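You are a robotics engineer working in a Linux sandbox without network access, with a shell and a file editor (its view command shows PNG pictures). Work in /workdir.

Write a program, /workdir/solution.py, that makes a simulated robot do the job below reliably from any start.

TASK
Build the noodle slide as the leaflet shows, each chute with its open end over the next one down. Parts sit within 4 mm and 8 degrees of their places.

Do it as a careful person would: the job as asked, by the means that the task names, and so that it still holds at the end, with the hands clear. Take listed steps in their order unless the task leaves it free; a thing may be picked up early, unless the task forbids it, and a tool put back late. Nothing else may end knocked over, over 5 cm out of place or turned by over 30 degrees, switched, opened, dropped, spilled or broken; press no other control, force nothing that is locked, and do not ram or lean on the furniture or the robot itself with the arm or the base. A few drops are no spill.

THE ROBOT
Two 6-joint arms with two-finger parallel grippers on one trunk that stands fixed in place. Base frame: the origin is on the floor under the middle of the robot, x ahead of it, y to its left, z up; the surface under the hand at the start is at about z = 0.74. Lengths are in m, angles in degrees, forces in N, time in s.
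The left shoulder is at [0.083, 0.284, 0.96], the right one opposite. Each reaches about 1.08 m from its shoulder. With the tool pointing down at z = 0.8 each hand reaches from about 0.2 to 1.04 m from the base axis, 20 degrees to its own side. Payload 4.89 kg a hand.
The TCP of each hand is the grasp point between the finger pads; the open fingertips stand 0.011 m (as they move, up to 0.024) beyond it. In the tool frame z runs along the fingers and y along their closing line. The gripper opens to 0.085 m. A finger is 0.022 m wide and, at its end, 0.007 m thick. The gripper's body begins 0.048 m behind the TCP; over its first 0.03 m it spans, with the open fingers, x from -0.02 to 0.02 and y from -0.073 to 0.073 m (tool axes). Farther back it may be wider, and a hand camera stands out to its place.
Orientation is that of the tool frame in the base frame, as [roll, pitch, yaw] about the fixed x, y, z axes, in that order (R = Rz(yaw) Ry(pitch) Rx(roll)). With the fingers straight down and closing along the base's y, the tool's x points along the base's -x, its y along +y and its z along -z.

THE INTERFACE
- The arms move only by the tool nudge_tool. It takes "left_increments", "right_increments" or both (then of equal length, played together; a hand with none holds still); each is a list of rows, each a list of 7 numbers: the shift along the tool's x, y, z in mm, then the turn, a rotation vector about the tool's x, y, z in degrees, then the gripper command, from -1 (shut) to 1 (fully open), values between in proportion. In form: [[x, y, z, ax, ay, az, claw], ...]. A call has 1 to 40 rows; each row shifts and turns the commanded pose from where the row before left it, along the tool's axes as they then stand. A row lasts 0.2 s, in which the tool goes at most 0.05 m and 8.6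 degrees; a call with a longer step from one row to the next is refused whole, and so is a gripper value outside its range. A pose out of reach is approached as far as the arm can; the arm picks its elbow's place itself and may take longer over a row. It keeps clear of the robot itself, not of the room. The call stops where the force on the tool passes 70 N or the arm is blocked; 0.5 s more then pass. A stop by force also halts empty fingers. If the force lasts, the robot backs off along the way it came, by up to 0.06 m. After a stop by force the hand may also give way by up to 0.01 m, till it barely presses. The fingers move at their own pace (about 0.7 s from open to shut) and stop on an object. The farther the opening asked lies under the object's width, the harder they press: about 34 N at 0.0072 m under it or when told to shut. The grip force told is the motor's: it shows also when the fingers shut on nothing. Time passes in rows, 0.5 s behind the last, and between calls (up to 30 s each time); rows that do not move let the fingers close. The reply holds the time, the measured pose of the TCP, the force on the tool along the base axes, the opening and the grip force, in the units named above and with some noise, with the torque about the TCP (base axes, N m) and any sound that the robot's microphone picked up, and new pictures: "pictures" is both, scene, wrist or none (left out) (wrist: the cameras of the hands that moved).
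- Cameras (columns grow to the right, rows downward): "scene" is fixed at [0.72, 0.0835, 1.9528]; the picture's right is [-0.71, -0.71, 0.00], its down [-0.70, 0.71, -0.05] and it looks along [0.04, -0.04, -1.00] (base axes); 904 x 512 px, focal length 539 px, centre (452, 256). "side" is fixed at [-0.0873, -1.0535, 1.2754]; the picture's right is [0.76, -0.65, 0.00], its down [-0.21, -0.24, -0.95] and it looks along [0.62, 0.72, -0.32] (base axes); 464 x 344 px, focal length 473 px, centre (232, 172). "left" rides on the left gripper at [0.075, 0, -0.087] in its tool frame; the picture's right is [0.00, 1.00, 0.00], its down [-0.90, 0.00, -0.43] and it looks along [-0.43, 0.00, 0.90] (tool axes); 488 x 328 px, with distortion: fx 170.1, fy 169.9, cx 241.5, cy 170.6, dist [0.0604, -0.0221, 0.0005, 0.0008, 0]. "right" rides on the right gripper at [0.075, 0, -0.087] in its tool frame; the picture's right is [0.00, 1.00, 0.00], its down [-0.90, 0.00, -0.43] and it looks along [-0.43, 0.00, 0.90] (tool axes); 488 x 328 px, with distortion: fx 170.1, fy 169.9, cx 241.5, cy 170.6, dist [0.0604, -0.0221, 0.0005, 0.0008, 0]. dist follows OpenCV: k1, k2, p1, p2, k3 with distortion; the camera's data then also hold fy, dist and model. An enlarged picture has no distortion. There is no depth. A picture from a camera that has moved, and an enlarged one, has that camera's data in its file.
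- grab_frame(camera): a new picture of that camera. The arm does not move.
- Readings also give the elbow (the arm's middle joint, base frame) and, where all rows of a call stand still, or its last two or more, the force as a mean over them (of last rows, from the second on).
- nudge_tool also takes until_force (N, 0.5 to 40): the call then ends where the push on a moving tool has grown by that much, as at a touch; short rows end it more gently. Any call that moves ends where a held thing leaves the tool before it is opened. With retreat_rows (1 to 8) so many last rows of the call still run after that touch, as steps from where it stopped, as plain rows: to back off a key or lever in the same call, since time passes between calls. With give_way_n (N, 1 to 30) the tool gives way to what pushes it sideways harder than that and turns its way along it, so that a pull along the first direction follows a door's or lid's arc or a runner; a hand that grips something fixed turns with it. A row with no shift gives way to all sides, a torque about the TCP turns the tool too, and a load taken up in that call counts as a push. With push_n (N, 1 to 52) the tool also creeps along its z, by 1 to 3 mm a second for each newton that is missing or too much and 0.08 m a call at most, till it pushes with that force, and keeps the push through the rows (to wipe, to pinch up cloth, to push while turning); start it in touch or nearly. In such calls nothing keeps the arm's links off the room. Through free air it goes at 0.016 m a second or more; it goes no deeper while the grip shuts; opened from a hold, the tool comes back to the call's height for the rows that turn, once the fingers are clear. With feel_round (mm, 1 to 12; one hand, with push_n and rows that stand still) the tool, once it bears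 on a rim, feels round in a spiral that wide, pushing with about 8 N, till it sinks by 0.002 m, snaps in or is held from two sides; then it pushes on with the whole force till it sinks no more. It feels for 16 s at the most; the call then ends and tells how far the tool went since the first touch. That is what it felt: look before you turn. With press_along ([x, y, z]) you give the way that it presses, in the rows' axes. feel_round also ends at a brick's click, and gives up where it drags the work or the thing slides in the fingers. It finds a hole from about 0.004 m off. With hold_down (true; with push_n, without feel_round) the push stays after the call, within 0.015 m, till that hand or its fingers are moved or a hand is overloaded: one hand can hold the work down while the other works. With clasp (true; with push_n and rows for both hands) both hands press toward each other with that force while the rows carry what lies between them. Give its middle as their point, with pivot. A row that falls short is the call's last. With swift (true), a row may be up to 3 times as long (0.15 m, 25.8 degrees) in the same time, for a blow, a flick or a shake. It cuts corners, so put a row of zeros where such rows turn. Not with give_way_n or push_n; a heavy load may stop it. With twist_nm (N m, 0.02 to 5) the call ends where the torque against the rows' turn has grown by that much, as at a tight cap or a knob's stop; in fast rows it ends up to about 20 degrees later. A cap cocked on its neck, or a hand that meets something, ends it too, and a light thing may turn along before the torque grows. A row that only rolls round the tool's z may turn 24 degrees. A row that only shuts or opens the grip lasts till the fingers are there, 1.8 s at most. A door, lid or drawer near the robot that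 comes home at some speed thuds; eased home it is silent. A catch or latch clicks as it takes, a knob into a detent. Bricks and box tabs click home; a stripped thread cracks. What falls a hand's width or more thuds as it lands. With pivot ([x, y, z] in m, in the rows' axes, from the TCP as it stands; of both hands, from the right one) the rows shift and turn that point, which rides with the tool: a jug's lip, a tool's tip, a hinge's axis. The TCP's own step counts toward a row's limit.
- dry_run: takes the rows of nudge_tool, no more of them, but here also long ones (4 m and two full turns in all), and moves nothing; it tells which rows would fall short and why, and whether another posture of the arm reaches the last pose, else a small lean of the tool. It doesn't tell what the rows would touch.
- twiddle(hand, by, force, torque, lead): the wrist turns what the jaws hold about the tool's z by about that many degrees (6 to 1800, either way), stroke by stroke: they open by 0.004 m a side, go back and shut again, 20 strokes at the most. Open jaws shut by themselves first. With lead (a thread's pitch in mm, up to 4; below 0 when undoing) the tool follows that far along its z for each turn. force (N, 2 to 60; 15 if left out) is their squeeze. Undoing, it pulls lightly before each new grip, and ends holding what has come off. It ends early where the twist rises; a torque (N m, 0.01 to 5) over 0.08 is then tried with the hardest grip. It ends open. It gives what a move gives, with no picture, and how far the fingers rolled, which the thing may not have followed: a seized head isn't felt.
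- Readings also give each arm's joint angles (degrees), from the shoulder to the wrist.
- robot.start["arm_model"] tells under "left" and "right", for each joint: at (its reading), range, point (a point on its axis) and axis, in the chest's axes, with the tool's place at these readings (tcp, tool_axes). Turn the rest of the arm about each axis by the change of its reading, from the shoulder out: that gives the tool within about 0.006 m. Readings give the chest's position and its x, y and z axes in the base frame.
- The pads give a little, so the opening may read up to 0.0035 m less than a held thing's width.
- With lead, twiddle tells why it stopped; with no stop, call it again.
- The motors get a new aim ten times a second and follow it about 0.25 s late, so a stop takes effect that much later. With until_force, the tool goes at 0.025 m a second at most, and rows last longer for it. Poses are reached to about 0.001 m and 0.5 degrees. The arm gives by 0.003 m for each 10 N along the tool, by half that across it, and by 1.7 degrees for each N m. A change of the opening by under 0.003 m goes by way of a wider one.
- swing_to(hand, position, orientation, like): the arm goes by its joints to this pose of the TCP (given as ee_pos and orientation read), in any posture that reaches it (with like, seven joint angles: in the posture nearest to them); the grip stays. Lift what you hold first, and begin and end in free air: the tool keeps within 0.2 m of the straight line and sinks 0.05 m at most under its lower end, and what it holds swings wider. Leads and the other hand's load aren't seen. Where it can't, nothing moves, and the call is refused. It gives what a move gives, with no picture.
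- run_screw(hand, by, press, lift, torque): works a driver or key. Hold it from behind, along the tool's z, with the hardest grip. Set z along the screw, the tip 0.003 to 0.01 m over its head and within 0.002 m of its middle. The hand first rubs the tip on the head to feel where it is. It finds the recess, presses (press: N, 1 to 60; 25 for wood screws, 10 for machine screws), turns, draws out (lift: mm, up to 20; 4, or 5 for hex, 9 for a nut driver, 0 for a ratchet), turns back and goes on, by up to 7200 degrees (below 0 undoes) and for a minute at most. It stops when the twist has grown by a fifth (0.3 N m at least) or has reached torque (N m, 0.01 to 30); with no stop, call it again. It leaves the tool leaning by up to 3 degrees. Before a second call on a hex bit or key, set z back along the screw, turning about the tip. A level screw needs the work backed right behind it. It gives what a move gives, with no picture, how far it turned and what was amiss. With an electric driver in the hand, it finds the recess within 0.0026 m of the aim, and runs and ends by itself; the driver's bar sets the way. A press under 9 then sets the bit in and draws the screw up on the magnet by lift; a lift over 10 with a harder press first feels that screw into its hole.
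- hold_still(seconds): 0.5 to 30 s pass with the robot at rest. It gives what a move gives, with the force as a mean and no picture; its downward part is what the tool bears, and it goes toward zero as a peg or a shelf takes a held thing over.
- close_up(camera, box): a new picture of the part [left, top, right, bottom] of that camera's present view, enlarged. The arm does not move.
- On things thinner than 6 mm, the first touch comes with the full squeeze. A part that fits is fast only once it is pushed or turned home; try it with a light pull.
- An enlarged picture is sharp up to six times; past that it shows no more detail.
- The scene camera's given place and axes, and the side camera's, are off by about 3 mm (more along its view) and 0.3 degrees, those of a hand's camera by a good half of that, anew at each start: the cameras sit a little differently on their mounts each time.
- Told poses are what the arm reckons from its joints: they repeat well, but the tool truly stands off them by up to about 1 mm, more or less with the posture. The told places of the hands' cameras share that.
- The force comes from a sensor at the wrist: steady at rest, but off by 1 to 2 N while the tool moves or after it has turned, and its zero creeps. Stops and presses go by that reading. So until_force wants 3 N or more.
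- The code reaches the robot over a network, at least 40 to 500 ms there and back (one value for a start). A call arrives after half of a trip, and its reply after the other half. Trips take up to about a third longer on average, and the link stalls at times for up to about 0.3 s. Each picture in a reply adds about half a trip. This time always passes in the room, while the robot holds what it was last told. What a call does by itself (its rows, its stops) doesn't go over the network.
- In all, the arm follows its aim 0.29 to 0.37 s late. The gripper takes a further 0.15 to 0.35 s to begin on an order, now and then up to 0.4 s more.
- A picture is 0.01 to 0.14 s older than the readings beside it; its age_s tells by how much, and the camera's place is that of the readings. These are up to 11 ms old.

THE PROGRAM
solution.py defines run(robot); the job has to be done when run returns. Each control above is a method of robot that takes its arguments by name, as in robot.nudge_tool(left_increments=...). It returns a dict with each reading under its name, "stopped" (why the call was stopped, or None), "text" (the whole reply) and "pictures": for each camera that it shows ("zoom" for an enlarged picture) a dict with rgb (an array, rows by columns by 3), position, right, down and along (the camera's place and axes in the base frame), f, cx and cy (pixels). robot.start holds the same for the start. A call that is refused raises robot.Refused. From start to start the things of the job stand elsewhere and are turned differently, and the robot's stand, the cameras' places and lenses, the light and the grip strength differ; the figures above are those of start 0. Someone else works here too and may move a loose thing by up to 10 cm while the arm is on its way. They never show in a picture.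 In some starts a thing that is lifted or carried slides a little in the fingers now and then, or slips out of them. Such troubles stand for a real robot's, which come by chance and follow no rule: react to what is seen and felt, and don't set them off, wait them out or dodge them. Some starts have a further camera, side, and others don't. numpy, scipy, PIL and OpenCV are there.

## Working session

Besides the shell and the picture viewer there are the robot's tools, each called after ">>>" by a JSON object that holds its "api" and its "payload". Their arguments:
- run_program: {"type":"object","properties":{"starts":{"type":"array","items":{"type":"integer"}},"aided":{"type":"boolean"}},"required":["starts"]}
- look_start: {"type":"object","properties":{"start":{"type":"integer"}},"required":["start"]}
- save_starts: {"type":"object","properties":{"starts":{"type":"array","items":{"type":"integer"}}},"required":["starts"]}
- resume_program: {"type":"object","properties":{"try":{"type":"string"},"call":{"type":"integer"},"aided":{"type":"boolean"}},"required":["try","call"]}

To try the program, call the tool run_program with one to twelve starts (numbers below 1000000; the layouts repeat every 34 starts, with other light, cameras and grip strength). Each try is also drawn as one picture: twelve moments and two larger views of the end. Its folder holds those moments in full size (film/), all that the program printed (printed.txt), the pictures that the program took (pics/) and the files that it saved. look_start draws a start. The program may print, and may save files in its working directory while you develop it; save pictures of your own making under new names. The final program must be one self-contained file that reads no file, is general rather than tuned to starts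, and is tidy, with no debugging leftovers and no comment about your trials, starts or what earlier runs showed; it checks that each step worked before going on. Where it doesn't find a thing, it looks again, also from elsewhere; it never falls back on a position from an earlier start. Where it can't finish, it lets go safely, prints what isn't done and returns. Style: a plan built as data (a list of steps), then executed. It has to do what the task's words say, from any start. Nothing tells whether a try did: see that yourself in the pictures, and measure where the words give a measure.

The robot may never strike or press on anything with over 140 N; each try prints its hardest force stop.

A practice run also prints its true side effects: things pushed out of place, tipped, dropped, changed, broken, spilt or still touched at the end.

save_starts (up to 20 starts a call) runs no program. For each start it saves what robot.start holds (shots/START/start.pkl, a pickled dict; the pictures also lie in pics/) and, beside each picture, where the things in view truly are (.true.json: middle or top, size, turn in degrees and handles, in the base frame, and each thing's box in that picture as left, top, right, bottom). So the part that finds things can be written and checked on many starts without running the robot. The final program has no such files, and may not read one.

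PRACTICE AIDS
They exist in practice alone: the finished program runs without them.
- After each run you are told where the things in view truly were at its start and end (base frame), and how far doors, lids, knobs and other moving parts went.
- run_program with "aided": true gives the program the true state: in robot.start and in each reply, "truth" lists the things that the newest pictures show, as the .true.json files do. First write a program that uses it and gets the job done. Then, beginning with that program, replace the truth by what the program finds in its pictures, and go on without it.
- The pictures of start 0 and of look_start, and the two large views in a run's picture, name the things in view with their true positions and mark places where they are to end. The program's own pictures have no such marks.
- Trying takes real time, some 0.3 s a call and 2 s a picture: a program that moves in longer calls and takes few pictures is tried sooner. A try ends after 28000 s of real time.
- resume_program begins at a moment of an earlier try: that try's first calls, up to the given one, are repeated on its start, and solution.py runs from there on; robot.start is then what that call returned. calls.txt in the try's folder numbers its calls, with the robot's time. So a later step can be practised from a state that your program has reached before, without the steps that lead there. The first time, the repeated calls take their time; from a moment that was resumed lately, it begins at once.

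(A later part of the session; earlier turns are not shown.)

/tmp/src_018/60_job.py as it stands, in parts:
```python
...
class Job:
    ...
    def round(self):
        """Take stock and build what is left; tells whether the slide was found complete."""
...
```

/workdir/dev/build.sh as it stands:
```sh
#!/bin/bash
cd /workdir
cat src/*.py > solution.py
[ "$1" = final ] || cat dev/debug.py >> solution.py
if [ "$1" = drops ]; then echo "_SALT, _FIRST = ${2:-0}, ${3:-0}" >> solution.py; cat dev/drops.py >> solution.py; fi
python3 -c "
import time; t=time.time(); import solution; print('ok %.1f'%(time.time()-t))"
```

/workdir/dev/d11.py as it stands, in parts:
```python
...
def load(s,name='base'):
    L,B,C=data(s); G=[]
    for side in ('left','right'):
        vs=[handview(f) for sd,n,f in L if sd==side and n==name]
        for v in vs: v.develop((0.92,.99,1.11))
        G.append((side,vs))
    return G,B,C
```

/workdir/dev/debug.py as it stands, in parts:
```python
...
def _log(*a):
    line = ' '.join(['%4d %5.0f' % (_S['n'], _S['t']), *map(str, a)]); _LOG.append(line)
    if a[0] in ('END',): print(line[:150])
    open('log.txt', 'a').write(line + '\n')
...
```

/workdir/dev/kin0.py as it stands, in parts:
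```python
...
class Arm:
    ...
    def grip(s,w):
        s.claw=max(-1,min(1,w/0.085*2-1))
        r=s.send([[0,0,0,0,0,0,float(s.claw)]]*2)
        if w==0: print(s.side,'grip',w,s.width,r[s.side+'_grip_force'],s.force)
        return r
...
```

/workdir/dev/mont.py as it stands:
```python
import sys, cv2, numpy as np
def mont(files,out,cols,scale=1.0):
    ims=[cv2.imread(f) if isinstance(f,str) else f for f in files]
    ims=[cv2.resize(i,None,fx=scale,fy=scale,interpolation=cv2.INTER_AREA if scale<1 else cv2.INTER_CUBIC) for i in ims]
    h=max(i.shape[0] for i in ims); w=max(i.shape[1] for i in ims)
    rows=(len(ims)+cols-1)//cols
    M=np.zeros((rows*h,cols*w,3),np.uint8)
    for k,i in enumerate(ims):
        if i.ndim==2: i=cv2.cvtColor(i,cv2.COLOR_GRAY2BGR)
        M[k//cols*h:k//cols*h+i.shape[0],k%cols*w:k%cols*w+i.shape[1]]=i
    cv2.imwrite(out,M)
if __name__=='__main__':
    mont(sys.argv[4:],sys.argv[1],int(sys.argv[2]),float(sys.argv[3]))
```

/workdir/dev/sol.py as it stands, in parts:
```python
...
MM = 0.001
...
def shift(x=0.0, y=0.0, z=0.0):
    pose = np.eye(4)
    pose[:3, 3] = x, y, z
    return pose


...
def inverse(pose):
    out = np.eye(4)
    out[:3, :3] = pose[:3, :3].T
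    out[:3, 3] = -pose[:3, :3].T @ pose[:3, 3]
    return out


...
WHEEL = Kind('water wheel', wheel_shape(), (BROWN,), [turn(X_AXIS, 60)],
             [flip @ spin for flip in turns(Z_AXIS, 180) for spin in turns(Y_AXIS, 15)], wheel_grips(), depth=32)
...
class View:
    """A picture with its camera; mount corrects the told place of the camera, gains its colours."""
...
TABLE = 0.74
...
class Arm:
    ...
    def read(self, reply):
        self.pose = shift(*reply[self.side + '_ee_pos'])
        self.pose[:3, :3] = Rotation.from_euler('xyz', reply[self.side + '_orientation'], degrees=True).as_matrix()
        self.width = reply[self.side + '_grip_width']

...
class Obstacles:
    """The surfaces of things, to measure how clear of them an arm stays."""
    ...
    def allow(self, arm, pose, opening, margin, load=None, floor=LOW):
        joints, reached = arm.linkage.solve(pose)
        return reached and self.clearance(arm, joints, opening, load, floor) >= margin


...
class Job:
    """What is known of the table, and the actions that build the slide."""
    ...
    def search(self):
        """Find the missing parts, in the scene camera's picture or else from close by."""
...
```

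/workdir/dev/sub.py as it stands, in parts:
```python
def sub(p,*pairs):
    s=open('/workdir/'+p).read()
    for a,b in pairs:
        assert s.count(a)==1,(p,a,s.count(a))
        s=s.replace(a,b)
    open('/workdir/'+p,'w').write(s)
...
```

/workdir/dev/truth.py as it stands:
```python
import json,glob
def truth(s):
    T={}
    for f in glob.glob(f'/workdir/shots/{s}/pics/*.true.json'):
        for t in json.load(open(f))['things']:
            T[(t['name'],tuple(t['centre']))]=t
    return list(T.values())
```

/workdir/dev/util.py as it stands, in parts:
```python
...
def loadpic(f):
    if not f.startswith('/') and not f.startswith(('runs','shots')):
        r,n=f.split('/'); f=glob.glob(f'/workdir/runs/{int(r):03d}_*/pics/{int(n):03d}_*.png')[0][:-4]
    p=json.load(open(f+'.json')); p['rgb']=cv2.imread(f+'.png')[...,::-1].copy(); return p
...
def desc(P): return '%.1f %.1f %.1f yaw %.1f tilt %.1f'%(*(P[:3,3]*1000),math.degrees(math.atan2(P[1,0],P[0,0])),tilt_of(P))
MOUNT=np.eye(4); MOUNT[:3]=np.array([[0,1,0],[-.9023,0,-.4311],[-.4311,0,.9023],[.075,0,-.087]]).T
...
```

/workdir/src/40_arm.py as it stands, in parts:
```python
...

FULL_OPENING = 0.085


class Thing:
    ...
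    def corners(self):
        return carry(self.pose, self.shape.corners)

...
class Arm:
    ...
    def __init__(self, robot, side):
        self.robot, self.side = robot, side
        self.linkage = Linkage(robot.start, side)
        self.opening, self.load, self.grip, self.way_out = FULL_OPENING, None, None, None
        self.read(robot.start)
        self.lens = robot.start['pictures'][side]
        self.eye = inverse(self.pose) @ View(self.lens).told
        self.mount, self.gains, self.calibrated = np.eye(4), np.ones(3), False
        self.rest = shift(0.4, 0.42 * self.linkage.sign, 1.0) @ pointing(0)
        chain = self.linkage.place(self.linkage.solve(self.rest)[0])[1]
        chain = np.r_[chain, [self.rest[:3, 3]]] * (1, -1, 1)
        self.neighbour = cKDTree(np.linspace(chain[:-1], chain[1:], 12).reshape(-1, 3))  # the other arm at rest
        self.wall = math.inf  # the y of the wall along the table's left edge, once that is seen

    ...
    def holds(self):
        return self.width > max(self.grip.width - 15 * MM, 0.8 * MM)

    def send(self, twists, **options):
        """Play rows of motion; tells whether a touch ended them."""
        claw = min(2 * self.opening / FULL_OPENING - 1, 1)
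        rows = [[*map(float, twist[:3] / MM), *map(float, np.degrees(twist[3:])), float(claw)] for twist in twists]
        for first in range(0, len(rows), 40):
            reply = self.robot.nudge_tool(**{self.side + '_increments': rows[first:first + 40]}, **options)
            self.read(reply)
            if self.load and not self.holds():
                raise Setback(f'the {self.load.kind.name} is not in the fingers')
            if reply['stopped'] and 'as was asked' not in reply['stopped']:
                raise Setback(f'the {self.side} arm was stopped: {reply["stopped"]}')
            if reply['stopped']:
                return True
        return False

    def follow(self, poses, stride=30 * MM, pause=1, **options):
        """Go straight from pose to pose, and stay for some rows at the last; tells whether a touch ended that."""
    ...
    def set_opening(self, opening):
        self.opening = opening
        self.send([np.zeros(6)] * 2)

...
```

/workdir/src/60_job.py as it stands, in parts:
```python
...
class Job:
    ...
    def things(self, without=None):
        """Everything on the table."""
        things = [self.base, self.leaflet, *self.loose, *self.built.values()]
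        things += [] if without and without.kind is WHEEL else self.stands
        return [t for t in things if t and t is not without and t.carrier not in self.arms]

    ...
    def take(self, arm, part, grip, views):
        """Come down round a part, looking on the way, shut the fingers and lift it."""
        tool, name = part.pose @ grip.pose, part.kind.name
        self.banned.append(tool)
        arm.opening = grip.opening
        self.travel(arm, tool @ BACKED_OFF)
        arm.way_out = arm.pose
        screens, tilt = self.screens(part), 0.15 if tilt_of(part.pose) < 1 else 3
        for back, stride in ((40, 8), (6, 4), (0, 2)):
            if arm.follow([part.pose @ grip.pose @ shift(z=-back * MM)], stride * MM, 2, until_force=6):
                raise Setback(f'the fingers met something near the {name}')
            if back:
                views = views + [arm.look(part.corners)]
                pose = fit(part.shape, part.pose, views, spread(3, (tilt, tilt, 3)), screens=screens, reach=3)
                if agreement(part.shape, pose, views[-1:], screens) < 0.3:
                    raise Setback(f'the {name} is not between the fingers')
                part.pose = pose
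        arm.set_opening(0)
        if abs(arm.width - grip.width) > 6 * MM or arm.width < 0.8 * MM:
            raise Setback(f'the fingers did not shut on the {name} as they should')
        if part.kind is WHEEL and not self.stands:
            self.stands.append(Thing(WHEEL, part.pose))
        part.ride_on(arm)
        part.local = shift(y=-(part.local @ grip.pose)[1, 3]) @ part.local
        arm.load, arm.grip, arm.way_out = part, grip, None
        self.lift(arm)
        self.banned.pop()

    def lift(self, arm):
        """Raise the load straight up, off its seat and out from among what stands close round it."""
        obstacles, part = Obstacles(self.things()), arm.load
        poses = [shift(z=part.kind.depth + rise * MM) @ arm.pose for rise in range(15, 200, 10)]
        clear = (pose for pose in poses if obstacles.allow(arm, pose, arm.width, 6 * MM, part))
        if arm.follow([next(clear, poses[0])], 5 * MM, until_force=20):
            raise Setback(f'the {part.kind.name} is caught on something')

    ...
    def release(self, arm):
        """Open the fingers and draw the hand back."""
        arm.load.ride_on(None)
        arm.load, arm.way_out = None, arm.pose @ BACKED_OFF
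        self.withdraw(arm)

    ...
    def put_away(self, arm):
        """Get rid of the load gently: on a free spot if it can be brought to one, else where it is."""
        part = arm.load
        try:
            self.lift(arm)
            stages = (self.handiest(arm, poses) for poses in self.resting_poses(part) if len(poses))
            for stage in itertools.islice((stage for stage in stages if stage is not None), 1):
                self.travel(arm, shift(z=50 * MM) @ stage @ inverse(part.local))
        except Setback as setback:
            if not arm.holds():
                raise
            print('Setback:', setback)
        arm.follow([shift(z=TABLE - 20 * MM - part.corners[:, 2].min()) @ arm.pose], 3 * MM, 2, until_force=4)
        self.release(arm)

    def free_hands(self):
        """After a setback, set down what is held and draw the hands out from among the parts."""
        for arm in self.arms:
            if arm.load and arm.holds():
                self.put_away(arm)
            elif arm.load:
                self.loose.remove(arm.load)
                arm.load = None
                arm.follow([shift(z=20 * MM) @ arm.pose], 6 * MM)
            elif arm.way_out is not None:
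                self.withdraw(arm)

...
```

```bash
cd /workdir/dev; python3 - <<'E'
from util import *
d='/workdir/runs/027_start155/pics/'
ims=[]
for n in ('059','062','065','071','072','084'):
    p=loadpic(d+n+'_zoom'); v=View(p); T=v.told@inverse(MOUNT); print(n,desc(T),p['f'],p['rgb'].shape, T[:3,:3].round(2).tolist())
    ims.append(cv2.resize(p['rgb'][...,::-1],(640,430)))
cv2.imwrite('o.png',np.vstack([np.hstack(ims[:3]),np.hstack(ims[3:])]))
E
sed -n 58,75p ../runs/027_start155/calls.txt
```

```text
059 904.8 -339.8 850.6 yaw 90.4 tilt 179.8 543.1 (327, 488, 3) [[-0.01, 1.0, -0.0], [1.0, 0.01, 0.0], [0.0, -0.0, -1.0]]
062 902.9 -340.0 821.5 yaw 90.4 tilt 179.5 732.9 (327, 488, 3) [[-0.01, 1.0, -0.01], [1.0, 0.01, -0.0], [-0.0, -0.01, -1.0]]
065 904.0 -338.1 787.4 yaw 90.4 tilt 179.7 624.8 (327, 488, 3) [[-0.01, 1.0, -0.0], [1.0, 0.01, 0.0], [0.0, -0.0, -1.0]]
071 821.1 138.5 846.4 yaw 179.2 tilt 164.9 160.9 (327, 488, 3) [[-0.97, 0.01, 0.26], [0.01, 1.0, 0.01], [-0.26, 0.01, -0.97]]
072 821.0 138.4 846.4 yaw 179.2 tilt 164.9 434.7 (327, 488, 3) [[-0.97, 0.01, 0.26], [0.01, 1.0, 0.01], [-0.26, 0.01, -0.97]]
084 822.6 138.6 844.9 yaw 179.3 tilt 165.0 160.9 (327, 488, 3) [[-0.97, 0.01, 0.26], [0.01, 1.0, 0.0], [-0.26, 0.0, -0.97]]
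58 106.8 s nudge_tool
59 112.3 s nudge_tool
60 112.3 s close_up
61 112.6 s close_up
62 115.2 s nudge_tool
63 116.7 s nudge_tool
64 118.2 s nudge_tool
65 119.5 s nudge_tool
66 123.1 s nudge_tool
67 124.5 s nudge_tool
68 126.7 s nudge_tool
69 128.3 s nudge_tool
70 128.3 s close_up
71 131.6 s nudge_tool
72 135.7 s nudge_tool
73 137.3 s nudge_tool
74 143.9 s nudge_tool
75 144.0 s grab_frame
```

View /workdir/dev/o.png

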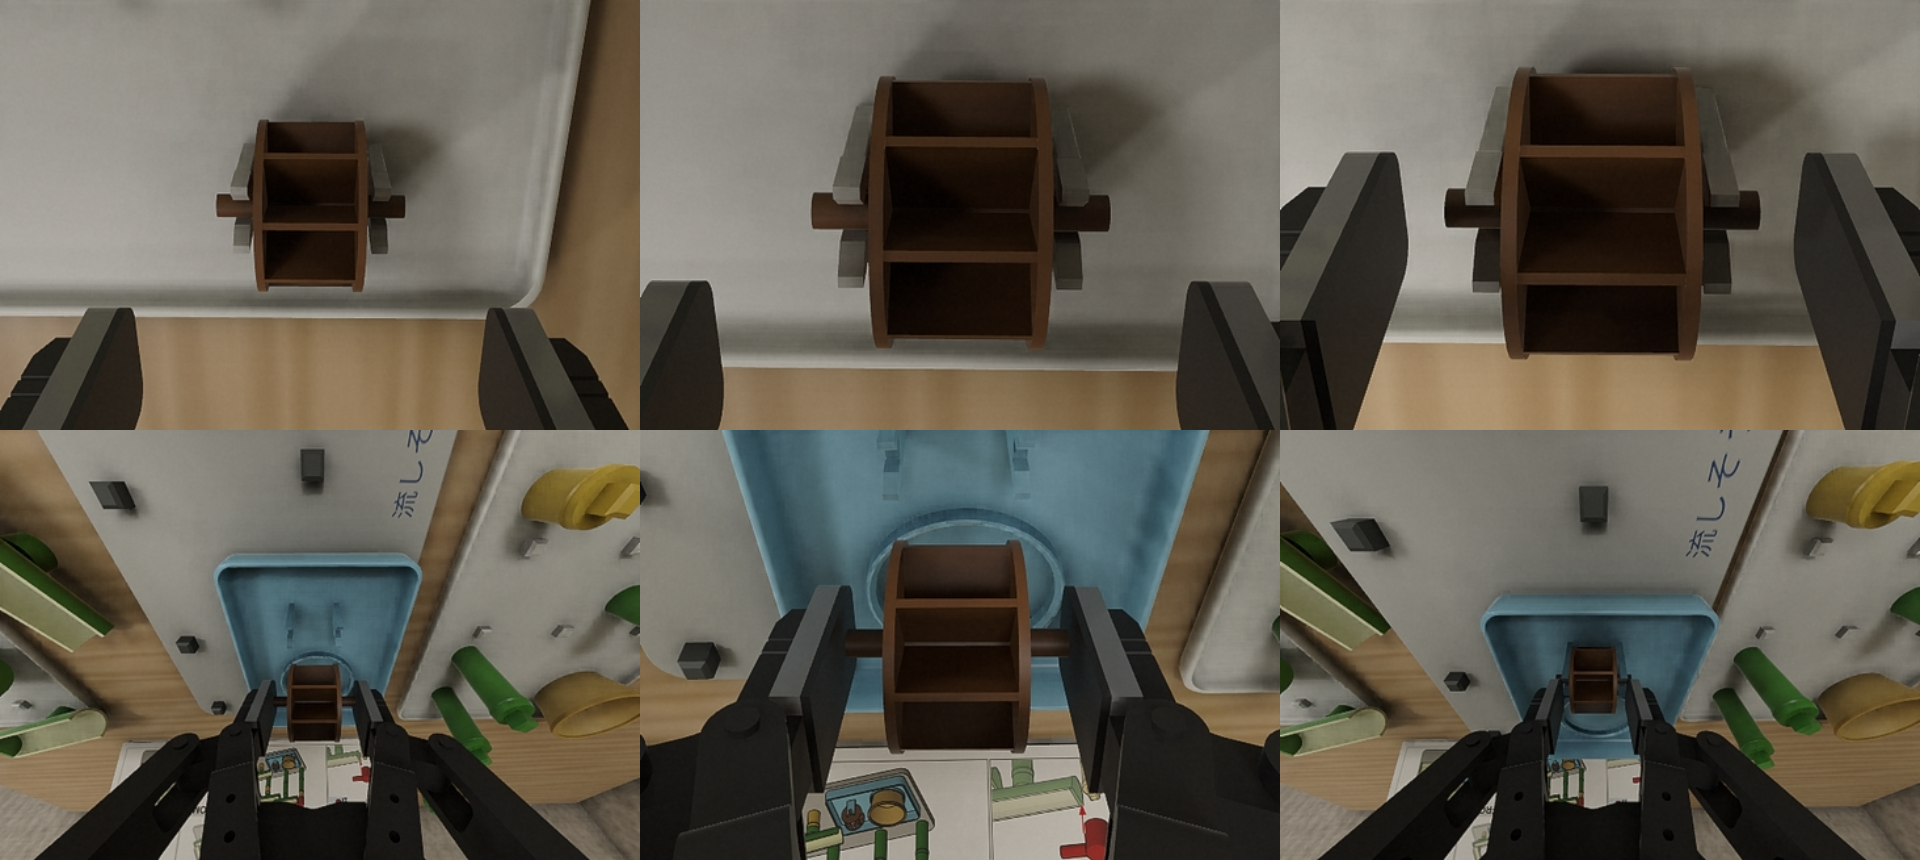

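View /workdir/runs/027_start155/film/03_120s.png

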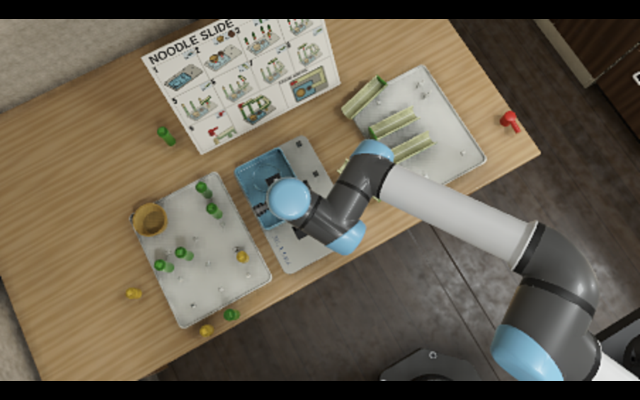

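```bash
cd /workdir/dev; python3 - <<'E'
from util import *
d='/workdir/runs/027_start155/pics/'
ims=[]
for n in ('071','084'):
    p=loadpic(d+n+'_zoom'); ims.append(cv2.resize(p['rgb'][110:260,170:310,::-1],None,fx=6,fy=6,interpolation=cv2.INTER_CUBIC))
cv2.imwrite('o.png',np.hstack(ims))
E
cd ..; cat > solution.py <<'E'
def run(robot):
    s = robot.start
    print({k: v for k, v in s.items() if k.startswith('right') or k in ('stopped', 'text')}.get('text'))
    r = robot.close_up(camera='right', box=[150, 110, 340, 260])
    r = robot.hold_still(seconds=1)
    print(r['text'][:700])
    print(r.get('truth') and [t for t in r['truth'] if 'wheel' in t['name'] or 'base' in t['name']])
    try: robot.close_up(camera='side', box=[0, 0, 464, 344])
    except Exception as e: print(e)
E
grep -h "lower short" -B3 runs/02[04]_start*/log.txt | grep -A3 -i "seat" | head -5; for f in runs/0{20,24}_start*/log.txt; do awk '/lower short/{l=l"\n"$0} /BUILT 2 water/{print FILENAME l; exit} ' $f; done
```

```text
  58   108   seat [0.82, 0.82] base (878.3 -62.0 740.1 y-89.5 t0.0) [-12.1 -31.6 42.0 | 0.0 0.0 0.0]
  59   108   hold [0.53, 0.71] False w48.0 [-1.3 0.7 5.3 | 0.5 2.8 0.2] loose [-1.3 0.7 5.3 | 0.5 2.8 0.2] ERR [-0.7 -0.3 -0.3] y179.5 t3.0/11
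  64   120   lower short -0.8 off [-0.5 0.5 -0.8 | 0.3 -0.1 -0.0] F [0.1, 0.8, 0.6]
--
--
runs/020_start102/log.txt
  64   120   lower short -0.8 off [-0.5 0.5 -0.8 | 0.3 -0.1 -0.0] F [0.1, 0.8, 0.6]
runs/020_start107/log.txt
  65   109   lower short 0.2 off [-0.7 0.0 0.0 | 0.2 0.5 0.0] F [0.0, 4.0, 1.6]
runs/020_start108/log.txt
  63   108   lower short -1.1 off [-0.7 0.3 -1.1 | 0.3 -0.0 -0.3] F [-0.3, -0.1, 0.9]
runs/020_start109/log.txt
  63   138   lower short -0.3 off [0.3 -0.6 -0.3 | -0.1 -0.3 -0.2] F [0.3, -0.4, 0.3]
  85   202   lower short 1.9 off [-0.9 -1.1 1.9 | 0.0 0.1 -0.1] F [-0.3, 0.1, 0.0]
runs/020_start111/log.txt
  66   133   lower short -0.1 off [0.0 -0.4 -0.1 | -0.2 -0.1 -0.1] F [0.0, -0.2, -0.2]
runs/020_start114/log.txt
  66   120   lower short -0.3 off [1.2 0.4 -0.3 | 0.3 -0.1 0.0] F [0.5, -2.2, 1.7]
runs/020_start116/log.txt
  66   120   lower short -0.7 off [-1.2 0.2 -0.4 | -0.0 -0.1 -0.2] F [-0.3, 0.0, 2.0]
runs/020_start117/log.txt
  66   116   lower short -0.6 off [0.3 -0.7 -0.6 | 0.1 0.1 -0.2] F [-0.1, -0.2, 0.8]
runs/024_start22/log.txt
  65   137   lower short -0.4 off [0.4 -0.3 -0.3 | 0.1 -0.1 0.1] F [0.0, 0.2, 2.0]
runs/024_start23/log.txt
  87   182   lower short -0.6 off [0.7 -0.5 -0.6 | 0.3 0.1 -0.3] F [0.8, -0.2, 0.1]
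runs/024_start25/log.txt
  65   113   lower short -1.0 off [-0.2 0.0 -1.0 | 0.3 -0.1 -0.0] F [-0.4, -0.6, 0.3]
runs/024_start26/log.txt
  66   114   lower short -0.9 off [1.1 0.3 -0.9 | -0.0 0.1 -0.1] F [0.2, -2.5, 0.4]
runs/024_start29/log.txt
  65   141   lower short 0.8 off [-0.3 0.1 0.8 | 0.2 -0.2 0.1] F [-0.4, 0.7, 3.3]
  87   204   lower short -0.6 off [0.4 0.1 -0.6 | 0.2 0.2 0.2] F [-0.4, 0.1, 3.7]
runs/024_start31/log.txt
  72   144   lower short -0.9 off [-0.0 -0.8 -0.3 | 0.1 0.0 0.1] F [0.0, -0.1, 0.0]
  93   188   lower short -0.9 off [-0.4 0.5 -0.9 | 0.3 0.2 0.0] F [1.2, -2.3, 0.8]
```

View /workdir/dev/o.png

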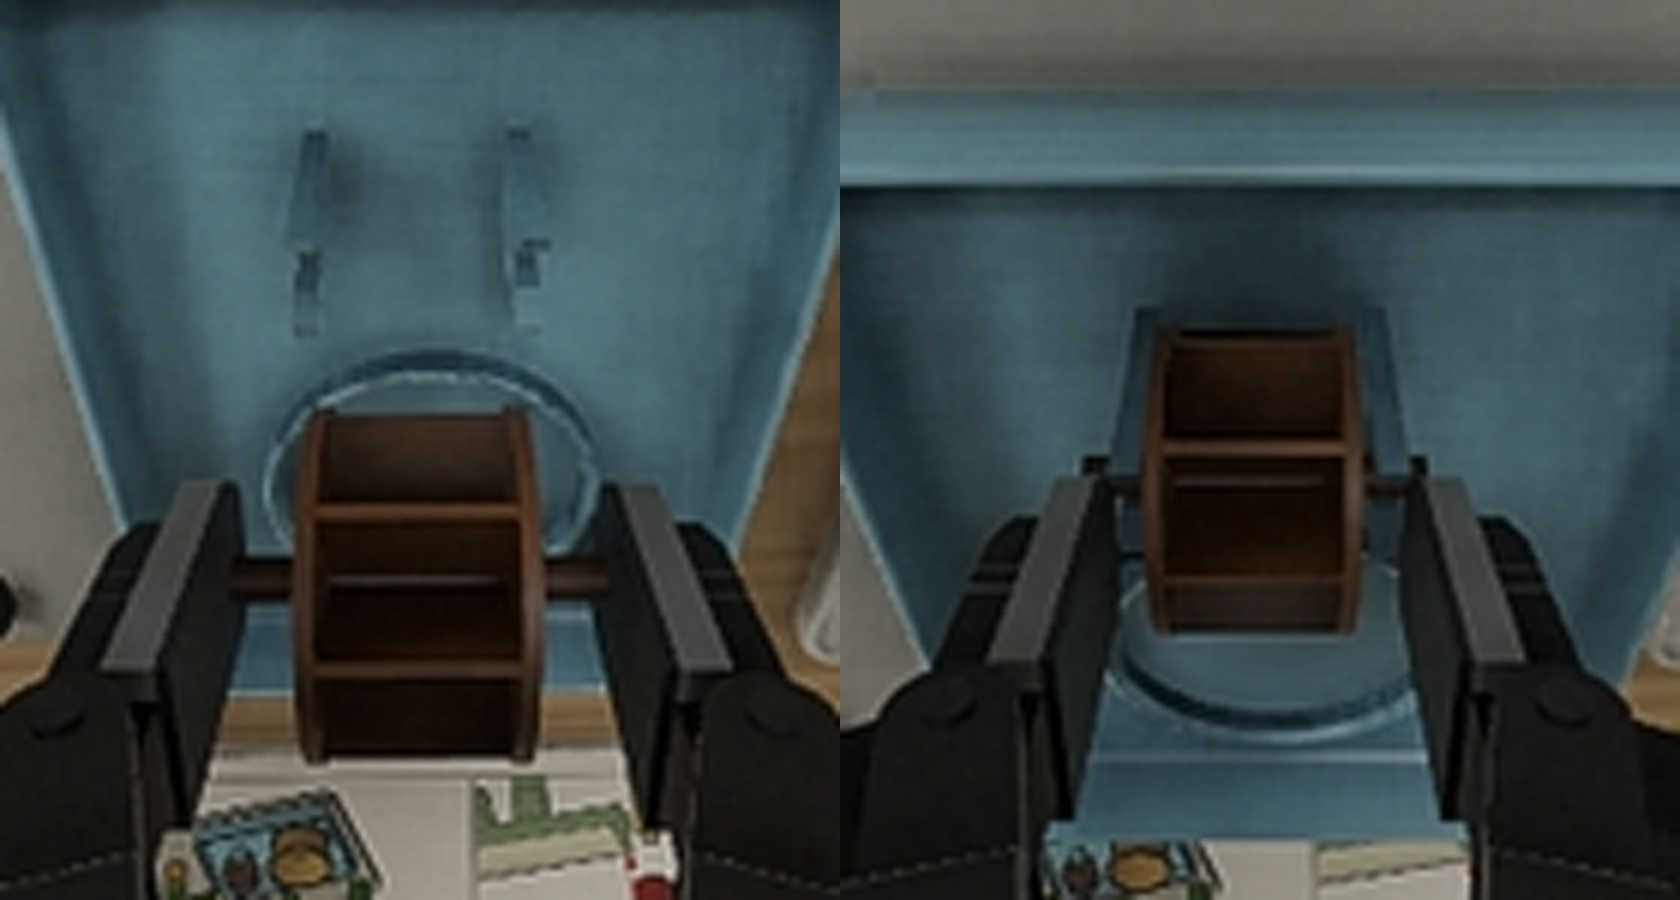

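>>> {"api": "resume_program", "payload": {"try": "027_start155", "call": 67, "aided": true}}

```text
start 155: the program ran to its end; ended at 126 s after 3 calls; force stops 0; side effects: slide base is still touched; picture: runs/028_start155/film.png
truly, at the start (base frame, m): noodle slide base middle [0.8, 0.106, 0.765], turned 179.0 degrees; short post middle [0.789, 0.556, 0.764], turned 11.0 degrees; chute middle [0.763, -0.067, 0.761], turned 23.0 degrees; long post middle [1.108, 0.315, 0.782], turned 159.0 degrees; chute middle [0.776, -0.216, 0.765], turned -90.0 degrees; long post middle [0.807, 0.459, 0.786], turned -141.0 degrees; short post middle [0.625, 0.439, 0.764], turned -2.0 degrees; chute middle [0.855, -0.216, 0.765], turned -90.0 degrees; long post middle [0.93, 0.293, 0.786], turned -43.0 degrees; long post middle [0.627, 0.368, 0.782], turned 73.0 degrees; chute middle [0.956, -0.186, 0.765], turned 105.0 degrees; long post middle [0.81, 0.404, 0.786], turned -29.0 degrees; long post middle [0.87, 0.294, 0.786], turned -22.0 degrees; short post middle [0.738, 0.286, 0.768], turned 81.0 degrees; spout middle [0.71, -0.49, 0.759], turned 180.0 degrees; water wheel middle [0.905, -0.34, 0.769], turned -90.0 degrees
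truly, at the end (base frame, m): noodle slide base middle [0.8, 0.106, 0.765], turned 179.0 degrees; short post middle [0.789, 0.556, 0.764], turned 11.0 degrees; chute middle [0.763, -0.067, 0.761], turned 23.0 degrees; long post middle [1.108, 0.315, 0.782], turned 159.0 degrees; chute middle [0.776, -0.216, 0.765], turned -90.0 degrees; long post middle [0.807, 0.459, 0.786], turned -141.0 degrees; short post middle [0.625, 0.439, 0.764], turned -2.0 degrees; chute middle [0.855, -0.216, 0.765], turned -90.0 degrees; long post middle [0.93, 0.293, 0.786], turned -43.0 degrees; long post middle [0.627, 0.368, 0.782], turned 73.0 degrees; chute middle [0.956, -0.186, 0.765], turned 105.0 degrees; long post middle [0.81, 0.404, 0.786], turned -29.0 degrees; long post middle [0.87, 0.294, 0.786], turned -22.0 degrees; short post middle [0.738, 0.286, 0.768], turned 81.0 degrees; spout middle [0.71, -0.49, 0.759], turned 180.0 degrees; water wheel middle [0.812, 0.138, 0.782], turned -1.0 degrees
time_s: 124.5
left_ee_pos: [0.4015, 0.4213, 1.0009]
left_orientation: [179.8, 0.0, 179.8]
left_contact_force: [-0.1, -0.4, -0.1]
left_torque: [0.08, -0.02, -0.01]
left_grip_width: 0.0851
left_grip_force: 0.1
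left_joint angles: [-23.2, -22.4, 0.0, 128.7, 106.4, 90.2, -23.4]
left_elbow: [-0.0859, 0.3498, 1.353]
right_ee_pos: [0.8077, 0.1385, 0.8128]
right_orientation: [179.9, 15.3, 179.2]
right_contact_force: [-0.7, 0.4, 1.7]
right_torque: [0.04, 0.04, -0.18]
right_grip_width: 0.0388
right_grip_force: 23.6
right_joint angles: [30.5, 68.3, 0.0, 35.5, 117.0, 97.8, 30.4]
right_elbow: [0.3971, -0.2131, 1.1171]
right joints allow a turn about the tool's z of: [140.0, -200.0]
chest position: [0.0, -0.0, 0.9601]
chest axes: [[1.0, 0.0, 0.0], [0.0, 1.0, 0.0], [0.0, 0.0, 1.0]]
stopped in row 4 (right hand): the force on the tool changed by as much as was asked; the commanded pose now lies on the row's line, as far along as the tool got
time_s: 126.2
left_ee_pos: [0.4014, 0.4213, 1.0009]
left_orientation: [179.8, 0.0, 179.8]
left_contact_force: [-0.3, -0.3, -0.2]
left_mean force: [-0.36, -0.34, -0.12]
left_torque: [0.06, -0.05, 0.01]
left_grip_width: 0.0851
left_grip_force: 0.0
left_joint angles: [-23.2, -22.4, 0.0, 128.7, 106.4, 90.2, -23.4]
left_elbow: [-0.0859, 0.3498, 1.353]
right_ee_pos: [0.8078, 0.1384, 0.8129]
right_orientation: [179.9, 15.2, 179.2]
right_contact_force: [-3.8, 1.0, 1.1]
right_mean force: [-1.88, 1.3, 0.73]
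right_torque: [-0.1, 0.05, -0.17]
right_grip_width: 0.0388
right_grip_force: 24.0
right_joint angles: [30.5, 68.4, 0.0, 35.4, 116.9, 97.7, 30.4]
right_elbow: [0.3971, -0.2131, 1.1171]
chest positio
[{'name': 'noodle slide base', 'centre': [0.8, 0.106, 0.765], 'size': [0.31, 0.214, 0.05], 'yaw': 179.0, 'tilt': 0, 'foot_top_z': [0.74, 0.79]}, {'name': 'water wheel', 'centre': [0.812, 0.138, 0.782], 'size': [0.044, 0.048, 0.044], 'yaw': -1.0, 'tilt': 11, 'foot_top_z': [0.756, 0.808]}]
```

```bash
cd /workdir; cat > solution.py <<'E'
def run(robot):
    print([l for l in robot.start['text'].split('\n') if not l.startswith(('left', 'chest'))])
E
python3 - <<'E'
import glob,re,collections
D=collections.defaultdict(list)
for f in sorted(glob.glob('/workdir/runs/*/log.txt')):
    if int(f.split('/')[3][:3])<12: continue
    took=None
    for l in open(f):
        m=re.search(r"choose [\d.]+s \('\w+', '([\w ]+)'.*'w(\d+) ",l)
        if m: kind,gw=m.group(1),int(m.group(2))
        m=re.search(r'took w([\d.]+)',l)
        if m: took=float(m.group(1)); D[kind,gw,'take'].append(took-gw)
        m=re.search(r' hold .* w([\d.]+) ',l)
        if m and took is not None:
            d=float(m.group(1))-took; D[kind,gw,'carry'].append(d)
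            if abs(d)>2.5: print(f[14:-8],kind,gw,took,l[:110].strip())
for k in sorted(D): print(k,len(D[k]),'%.1f %.1f'%(min(D[k]),max(D[k])))
E
grep -h "stopped:" runs/0[12]*/log.txt | cut -c12-150 | sed 's/row [0-9]*//' | sort | uniq -c | sort -rn | head
```

```text
018_start79 short post 26 25.5 206   352   hold [0.07, 0.21] 0.71 w16.0 [0.4 -0.5 20.4 | 1.0 4.2 2.1] loose [-0.1 -0.5 21.3 | 1.0 4.5 2.5] E
018_start79 short post 26 25.5 216   364   hold [0.13, 0.39] 0.78 w12.0 [-8.0 -0.5 22.4 | 1.3 6.5 29.0] loose [-8.0 -0.5 22.4 | 1.3 6.5 29.0
('chute', 4, 'carry') 11 -0.5 0.0
('chute', 4, 'take') 12 -0.8 0.5
('chute', 5, 'carry') 6 0.0 0.0
('chute', 5, 'take') 7 -0.2 0.3
('chute', 6, 'carry') 4 0.0 0.0
('chute', 6, 'take') 4 -0.7 -0.2
('chute', 7, 'carry') 6 0.0 0.0
('chute', 7, 'take') 6 -3.8 -2.9
('chute', 23, 'carry') 2 0.0 0.0
('chute', 23, 'take') 2 1.4 1.8
('chute', 26, 'carry') 1 0.0 0.0
('chute', 26, 'take') 1 -0.4 -0.4
('chute', 40, 'carry') 309 -0.5 0.4
('chute', 40, 'take') 318 -0.6 0.5
('cup', 6, 'carry') 80 -0.7 0.0
('cup', 6, 'take') 82 -1.3 -0.4
('long post', 12, 'carry') 2 0.0 0.0
('long post', 12, 'take') 2 -0.1 0.1
('long post', 26, 'carry') 571 -1.7 0.0
('long post', 26, 'take') 582 -0.5 0.1
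('short post', 26, 'carry') 280 -13.5 0.0
('short post', 26, 'take') 283 -0.5 0.1
('short post', 48, 'carry') 17 0.0 0.0
('short post', 48, 'take') 17 -0.1 0.0
('spout', 14, 'carry') 5 0.0 0.0
('spout', 14, 'take') 3 -0.9 -0.7
('spout', 30, 'carry') 96 -0.6 0.0
('spout', 30, 'take') 93 -0.6 0.1
('water wheel', 44, 'carry') 10 -0.4 0.0
('water wheel', 44, 'take') 11 -2.0 -0.3
('water wheel', 48, 'carry') 78 0.0 0.0
('water wheel', 48, 'take') 79 -0.5 0.1
      5    stopped: stopped in  (right hand): the held thing left the tool; the commanded pose is now the measured one
      3    stopped: stopped in  (left hand): the held thing left the tool; the commanded pose is now the measured one
      1 SETBACK the right arm was stopped: stopped in  (right hand): the held thing left the tool; the commanded pose is now the measured one 
      1 SETBACK the left arm was stopped: stopped in  (left hand): the arm was blocked; the commanded pose is now the measured one [] (774.3 5
      1    stopped: stopped in  (left hand): the arm was blocked; the commanded pose is now the measured one
```

>>> {"api": "resume_program", "payload": {"try": "027_start155", "call": 66}}

```text
start 155: the program ran to its end; ended at 123 s after 0 calls; force stops 0; side effects: slide base is still touched; picture: runs/029_start155/film.png
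truly, at the start (base frame, m): noodle slide base middle [0.8, 0.106, 0.765], turned 179.0 degrees; short post middle [0.789, 0.556, 0.764], turned 11.0 degrees; chute middle [0.763, -0.067, 0.761], turned 23.0 degrees; long post middle [1.108, 0.315, 0.782], turned 159.0 degrees; chute middle [0.776, -0.216, 0.765], turned -90.0 degrees; long post middle [0.807, 0.459, 0.786], turned -141.0 degrees; short post middle [0.625, 0.439, 0.764], turned -2.0 degrees; chute middle [0.855, -0.216, 0.765], turned -90.0 degrees; long post middle [0.93, 0.293, 0.786], turned -43.0 degrees; long post middle [0.627, 0.368, 0.782], turned 73.0 degrees; chute middle [0.956, -0.186, 0.765], turned 105.0 degrees; long post middle [0.81, 0.404, 0.786], turned -29.0 degrees; long post middle [0.87, 0.294, 0.786], turned -22.0 degrees; short post middle [0.738, 0.286, 0.768], turned 81.0 degrees; spout middle [0.71, -0.49, 0.759], turned 180.0 degrees; water wheel middle [0.905, -0.34, 0.769], turned -90.0 degrees
truly, at the end (base frame, m): noodle slide base middle [0.8, 0.106, 0.765], turned 179.0 degrees; short post middle [0.789, 0.556, 0.764], turned 11.0 degrees; chute middle [0.763, -0.067, 0.761], turned 23.0 degrees; long post middle [1.108, 0.315, 0.782], turned 159.0 degrees; chute middle [0.776, -0.216, 0.765], turned -90.0 degrees; long post middle [0.807, 0.459, 0.786], turned -141.0 degrees; short post middle [0.625, 0.439, 0.764], turned -2.0 degrees; chute middle [0.855, -0.216, 0.765], turned -90.0 degrees; long post middle [0.93, 0.293, 0.786], turned -43.0 degrees; long post middle [0.627, 0.368, 0.782], turned 73.0 degrees; chute middle [0.956, -0.186, 0.765], turned 105.0 degrees; long post middle [0.81, 0.404, 0.786], turned -29.0 degrees; long post middle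 [0.87, 0.294, 0.786], turned -22.0 degrees; short post middle [0.738, 0.286, 0.768], turned 81.0 degrees; spout middle [0.71, -0.49, 0.759], turned 180.0 degrees; water wheel middle [0.812, 0.138, 0.782], turned -1.0 degrees
['time_s: 123.1', 'right_ee_pos: [0.8077, 0.1385, 0.8128]', 'right_orientation: [179.9, 15.3, 179.2]', 'right_contact_force: [0.9, 1.2, -0.6]', 'right_torque: [0.04, -0.08, 0.01]', 'right_grip_width: 0.0388', 'right_grip_force: 23.6', 'right_joint angles: [30.5, 68.3, 0.0, 35.5, 117.1, 97.8, 30.4]', 'right_elbow: [0.3971, -0.2131, 1.1171]', "right joints allow a turn about the tool's z of: [140.0, -200.0]", "stopped in row 15 (right hand): the force on the tool changed by as much as was asked; the commanded pose now lies on the row's line, as far along as the tool got"]
```

```bash
cd /workdir/dev; cat > e.py <<'E'
from sub import *
sub('src/40_arm.py',
("FULL_OPENING = 0.085\n","FULL_OPENING = 0.085\nEMPTY = 0.8 * MM  # fingers that shut further than this have nothing between them\n"),
("""        self.opening, self.load, self.grip, self.way_out = FULL_OPENING, None, None, None
""","""        self.opening, self.way_out = FULL_OPENING, None
        self.load, self.grip, self.held_width = None, None, 0.0
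"""),
("""        return self.width > max(self.grip.width - 15 * MM, 0.8 * MM)
""","""        \"\"\"Whether the fingers stand as they did when they shut on the load.\"\"\"
        return self.width > max(self.held_width - 3 * MM, EMPTY)
"""),
("is not in the fingers')","has slipped')"))
sub('src/60_job.py',
("or arm.width < 0.8 * MM:","or arm.width < EMPTY:"),
("""        arm.load, arm.grip, arm.way_out = part, grip, None
""","""        arm.load, arm.grip, arm.held_width, arm.way_out = part, grip, min(arm.width, grip.width), None
"""),
("""        if arm.follow([next(clear, poses[0])], 5 * MM, until_force=20):
""","""        out_of_forks = [shift(z=22 * MM) @ arm.pose] if part.kind is WHEEL else []
        if any(arm.follow([stop], 5 * MM, until_force=20) for stop in (*out_of_forks, next(clear, poses[0]))):
"""),
("""        arm.follow([shift(z=TABLE - 20 * MM - part.corners[:, 2].min()) @ arm.pose], 3 * MM, 2, until_force=4)
        self.release(arm)
""","""        self.let_down(arm)

    def let_down(self, arm):
        \"\"\"Go straight down until the load bears on something, and let go.\"\"\"
        arm.follow([shift(z=TABLE - 45 * MM - arm.load.corners[:, 2].min()) @ arm.pose], 3 * MM, 2, until_force=4)
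        self.release(arm)

    def recover_slip(self, arm):
        \"\"\"Free fingers that have shut on nothing, on the load lower down, or on a thing that stands close by.\"\"\"
        part, arm.load = arm.load, None
        self.loose = [other for other in self.loose if other is not part]
        arm.set_opening(0)
        if arm.width < EMPTY:
            arm.follow([shift(z=20 * MM) @ arm.pose], 6 * MM)
            return
        arm.load, arm.held_width = part, arm.width
        part.pose = shift(z=-20 * MM) @ part.pose
        if Obstacles(self.things()).allow(arm, arm.pose, arm.width, 10 * MM):
            self.put_away(arm)
        else:
            self.let_down(arm)
"""),
("""                self.loose.remove(arm.load)
                arm.load = None
                arm.follow([shift(z=20 * MM) @ arm.pose], 6 * MM)
""","""                self.recover_slip(arm)
"""))
E
python3 e.py; cd ..; cat dev/drops.py; dev/build.sh; awk 'length>120' src/*.py | wc -l
```

```text
# ======== practice only: let go of the load on the way, to exercise the recovery
_R = {}
_travel = Job.travel
def _tr(self, arm, goal):
    if 'rng' not in _R:
        _R['rng'] = np.random.default_rng(int(self.robot.start['pictures']['scene']['rgb'].sum()) + _SALT); _R['next'] = _R['rng'].integers(_FIRST, 16)
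    _R['on'] = arm.load is not None and len(self.built) >= _R['next'] and gap(arm.pose, goal)[0] > 0.08
    if _R['on']: _R['next'] = len(self.built) + _R['rng'].integers(1, 3)
    try: _travel(self, arm, goal)
    finally: _R['on'] = False
Job.travel = _tr
_send = Arm.send
def _sd(self, twists, **options):
    if not _R.get('on'): return _send(self, twists, **options)
    _R['on'] = False; k = int(_R['rng'].integers(0, min(len(twists), 36) - 2)); wide = min(2 * (self.width + 0.012) / FULL_OPENING - 1, 1)
    rows = [[*map(float, t[:3] / MM), *map(float, np.degrees(t[3:])), -1.0 if i < k else float(wide)] for i, t in enumerate(twists[:k + 4])]
    self.read(self.robot.nudge_tool(**{self.side + '_increments': rows}))
    _log('DROP', self.load.kind.name, _d(self.load.pose))
    return _send(self, [np.zeros(6)] * 2) or _send(self, [np.zeros(6)] * 2)
Arm.send = _sd
ok 1.0
0
```

```bash
cd /workdir; cat > dev/forks.py <<'E'

# ======== practice only: let the wheel go just above each pair of forks, so that the fingers shut on the forks
_F = set()
def _drop(arm, pose):
    arm.follow([pose], 3 * MM, 2)
    for claw in (0.3, 0.3, -1, -1):
        arm.read(arm.robot.nudge_tool(**{arm.side + '_increments': [[0, 0, 0, 0, 0, 0, claw]]}))
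    _log('DROP width', arm.width); print('dropped, width', arm.width)
_lift, _lower = Job.lift, Job.lower
def _lf(self, arm):
    if arm.load.kind is WHEEL and 'lift' not in _F:
        _F.add('lift'); at = arm.pose; _drop(arm, shift(z=9 * MM) @ at); arm.pose, keep = at, arm.pose
        stop = shift(z=22 * MM) @ at; arm.pose = keep; arm.follow([stop], 5 * MM, until_force=20)
    return _lift(self, arm)
def _lw(self, arm, goal, depth):
    if arm.load.kind is WHEEL and depth and 'lower' not in _F:
        _F.add('lower'); _drop(arm, shift(z=12 * MM) @ goal @ inverse(arm.load.local))
        arm.follow([shift(z=-2 * MM) @ arm.pose], 1.5 * MM, 2, until_force=5)
    return _lower(self, arm, goal, depth)
Job.lift, Job.lower = _lf, _lw
_do = Job.do
def _d3(self, step):
    if len(self.built) >= 3: raise SystemExit
    return _do(self, step)
Job.do = _d3
_run2 = run
def run(robot):
    try: _run2(robot)
    except SystemExit: pass
E
dev/build.sh; cat dev/forks.py >> solution.py; python3 -c "import solution"
```

```text
ok 0.8
```

>>> {"api": "run_program", "payload": {"starts": [189,170,171], "aided": true}}

```text
start 189: the program ran to its end; ended at 264 s after 133 calls; force stops 0; side effects: none; picture: runs/030_start189/film.png
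truly, at the start (base frame, m): noodle slide base middle [0.8, 0.106, 0.765], turned 179.0 degrees; short post middle [0.789, 0.556, 0.764], turned 11.0 degrees; chute middle [0.763, -0.067, 0.761], turned 23.0 degrees; long post middle [1.108, 0.315, 0.782], turned 159.0 degrees; chute middle [0.776, -0.216, 0.765], turned -90.0 degrees; long post middle [0.807, 0.459, 0.786], turned -141.0 degrees; short post middle [0.625, 0.439, 0.764], turned -2.0 degrees; chute middle [0.855, -0.216, 0.765], turned -90.0 degrees; long post middle [0.93, 0.293, 0.786], turned -43.0 degrees; long post middle [0.627, 0.368, 0.782], turned 73.0 degrees; chute middle [0.956, -0.186, 0.765], turned 105.0 degrees; long post middle [0.81, 0.404, 0.786], turned -29.0 degrees; long post middle [0.87, 0.294, 0.786], turned -22.0 degrees; short post middle [0.738, 0.286, 0.768], turned 81.0 degrees; spout middle [0.71, -0.49, 0.759], turned 180.0 degrees; water wheel middle [0.905, -0.34, 0.769], turned -90.0 degrees
truly, at the end (base frame, m): noodle slide base middle [0.8, 0.106, 0.765], turned 179.0 degrees; short post middle [0.789, 0.556, 0.764], turned 11.0 degrees; chute middle [0.763, -0.067, 0.761], turned 23.0 degrees; long post middle [1.108, 0.315, 0.782], turned 159.0 degrees; chute middle [0.776, -0.216, 0.765], turned -90.0 degrees; long post middle [0.93, 0.025, 0.796], turned 90.0 degrees; short post middle [0.625, 0.439, 0.764], turned -2.0 degrees; chute middle [0.855, -0.216, 0.765], turned -90.0 degrees; long post middle [0.93, 0.293, 0.786], turned -43.0 degrees; long post middle [0.627, 0.368, 0.782], turned 73.0 degrees; chute middle [0.956, -0.186, 0.765], turned 105.0 degrees; long post middle [0.81, 0.404, 0.786], turned -29.0 degrees; long post middle [0.87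, 0.294, 0.786], turned -22.0 degrees; short post middle [0.738, 0.286, 0.768], turned 81.0 degrees; spout middle [0.71, -0.49, 0.759], turned 180.0 degrees; water wheel middle [0.812, 0.138, 0.782], turned -1.0 degrees
dropped, width 0.0481
dropped, width 0.026
Setback: the water wheel has slipped

start 170: the program ran to its end; ended at 277 s after 140 calls; force stops 0; side effects: none; picture: runs/030_start170/film.png
truly, at the start (base frame, m): noodle slide base middle [0.879, -0.062, 0.765], turned -89.0 degrees; short post middle [0.687, 0.016, 0.764], turned -65.0 degrees; chute middle [0.677, -0.461, 0.765], turned 167.0 degrees; long post middle [0.737, 0.246, 0.786], turned -176.0 degrees; chute middle [0.776, -0.316, 0.765], turned -90.0 degrees; long post middle [0.8, 0.475, 0.782], turned -157.0 degrees; short post middle [0.985, 0.468, 0.764], turned -38.0 degrees; chute middle [0.855, -0.316, 0.765], turned -90.0 degrees; long post middle [0.714, 0.176, 0.786], turned -77.0 degrees; long post middle [1.026, 0.231, 0.782], turned 83.0 degrees; chute middle [0.934, -0.316, 0.765], turned -90.0 degrees; long post middle [0.882, 0.189, 0.786], turned -74.0 degrees; long post middle [0.673, 0.105, 0.782], turned 154.0 degrees; short post middle [0.748, 0.362, 0.768], turned 77.0 degrees; spout middle [0.67, -0.05, 0.759], turned 94.0 degrees; water wheel middle [0.905, -0.44, 0.769], turned -90.0 degrees
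truly, at the end (base frame, m): noodle slide base middle [0.879, -0.062, 0.765], turned -89.0 degrees; short post middle [0.687, 0.016, 0.764], turned -65.0 degrees; chute middle [0.677, -0.461, 0.765], turned 167.0 degrees; long post middle [0.737, 0.246, 0.786], turned -176.0 degrees; chute middle [0.776, -0.316, 0.765], turned -90.0 degrees; long post middle [0.8, 0.475, 0.782], turned -157.0 degrees; short post middle [0.985, 0.468, 0.764], turned -38.0 degrees; chute middle [0.855, -0.316, 0.765], turned -90.0 degrees; long post middle [0.958, 0.071, 0.796], turned 1.0 degrees; long post middle [1.026, 0.231, 0.782], turned 83.0 degrees; chute middle [0.934, -0.316, 0.765], turned -90.0 degrees; long post middle [0.882, 0.189, 0.786], turned -74.0 degrees; long post middle [0.673, 0.105, 0.782], turned 154.0 degrees; short post middle [0.748, 0.362, 0.768], turned 77.0 degrees; spout middle [0.67, -0.05, 0.759], turned 94.0 degrees; water wheel middle [0.848, -0.05, 0.782], turned -89.0 degrees
dropped, width 0.0479
dropped, width 0.0259
Setback: the water wheel has slipped

start 171: the program ran to its end; ended at 274 s after 139 calls; force stops 0; side effects: none; picture: runs/030_start171/film.png
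truly, at the start (base frame, m): noodle slide base middle [0.872, -0.082, 0.765], turned 95.0 degrees; short post middle [0.79, 0.222, 0.768], turned -95.0 degrees; chute middle [0.63, -0.526, 0.761], turned -91.0 degrees; long post middle [0.681, -0.117, 0.782], turned 155.0 degrees; chute middle [0.711, -0.394, 0.765], turned 168.0 degrees; long post middle [0.746, 0.224, 0.786], turned 19.0 degrees; short post middle [0.944, 0.322, 0.768], turned -121.0 degrees; chute middle [0.855, -0.366, 0.765], turned -90.0 degrees; long post middle [0.636, 0.211, 0.782], turned -167.0 degrees; long post middle [0.668, -0.055, 0.782], turned -134.0 degrees; chute middle [0.934, -0.366, 0.765], turned -90.0 degrees; long post middle [0.859, 0.128, 0.786], turned 166.0 degrees; long post middle [0.698, 0.464, 0.782], turned -50.0 degrees; short post middle [0.607, 0.039, 0.764], turned -80.0 degrees; spout middle [0.932, -0.616, 0.759], turned -139.0 degrees; water wheel middle [0.905, -0.49, 0.769], turned -90.0 degrees
truly, at the end (base frame, m): noodle slide base middle [0.872, -0.082, 0.765], turned 95.0 degrees; short post middle [0.79, 0.222, 0.768], turned -95.0 degrees; chute middle [0.63, -0.526, 0.761], turned -91.0 degrees; long post middle [0.804, -0.22, 0.796], turned -174.0 degrees; chute middle [0.711, -0.394, 0.765], turned 168.0 degrees; long post middle [0.746, 0.224, 0.786], turned 19.0 degrees; short post middle [0.944, 0.322, 0.768], turned -121.0 degrees; chute middle [0.855, -0.366, 0.765], turned -90.0 degrees; long post middle [0.636, 0.211, 0.782], turned -167.0 degrees; long post middle [0.668, -0.055, 0.782], turned -134.0 degrees; chute middle [0.934, -0.366, 0.765], turned -90.0 degrees; long post middle [0.859, 0.128, 0.786], turned 166.0 degrees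; long post middle [0.698, 0.464, 0.782], turned -50.0 degrees; short post middle [0.607, 0.039, 0.764], turned -80.0 degrees; spout middle [0.932, -0.616, 0.759], turned -139.0 degrees; water wheel middle [0.904, -0.091, 0.782], turned -84.0 degrees
dropped, width 0.0481
dropped, width 0.0259
Setback: the water wheel has slipped
```

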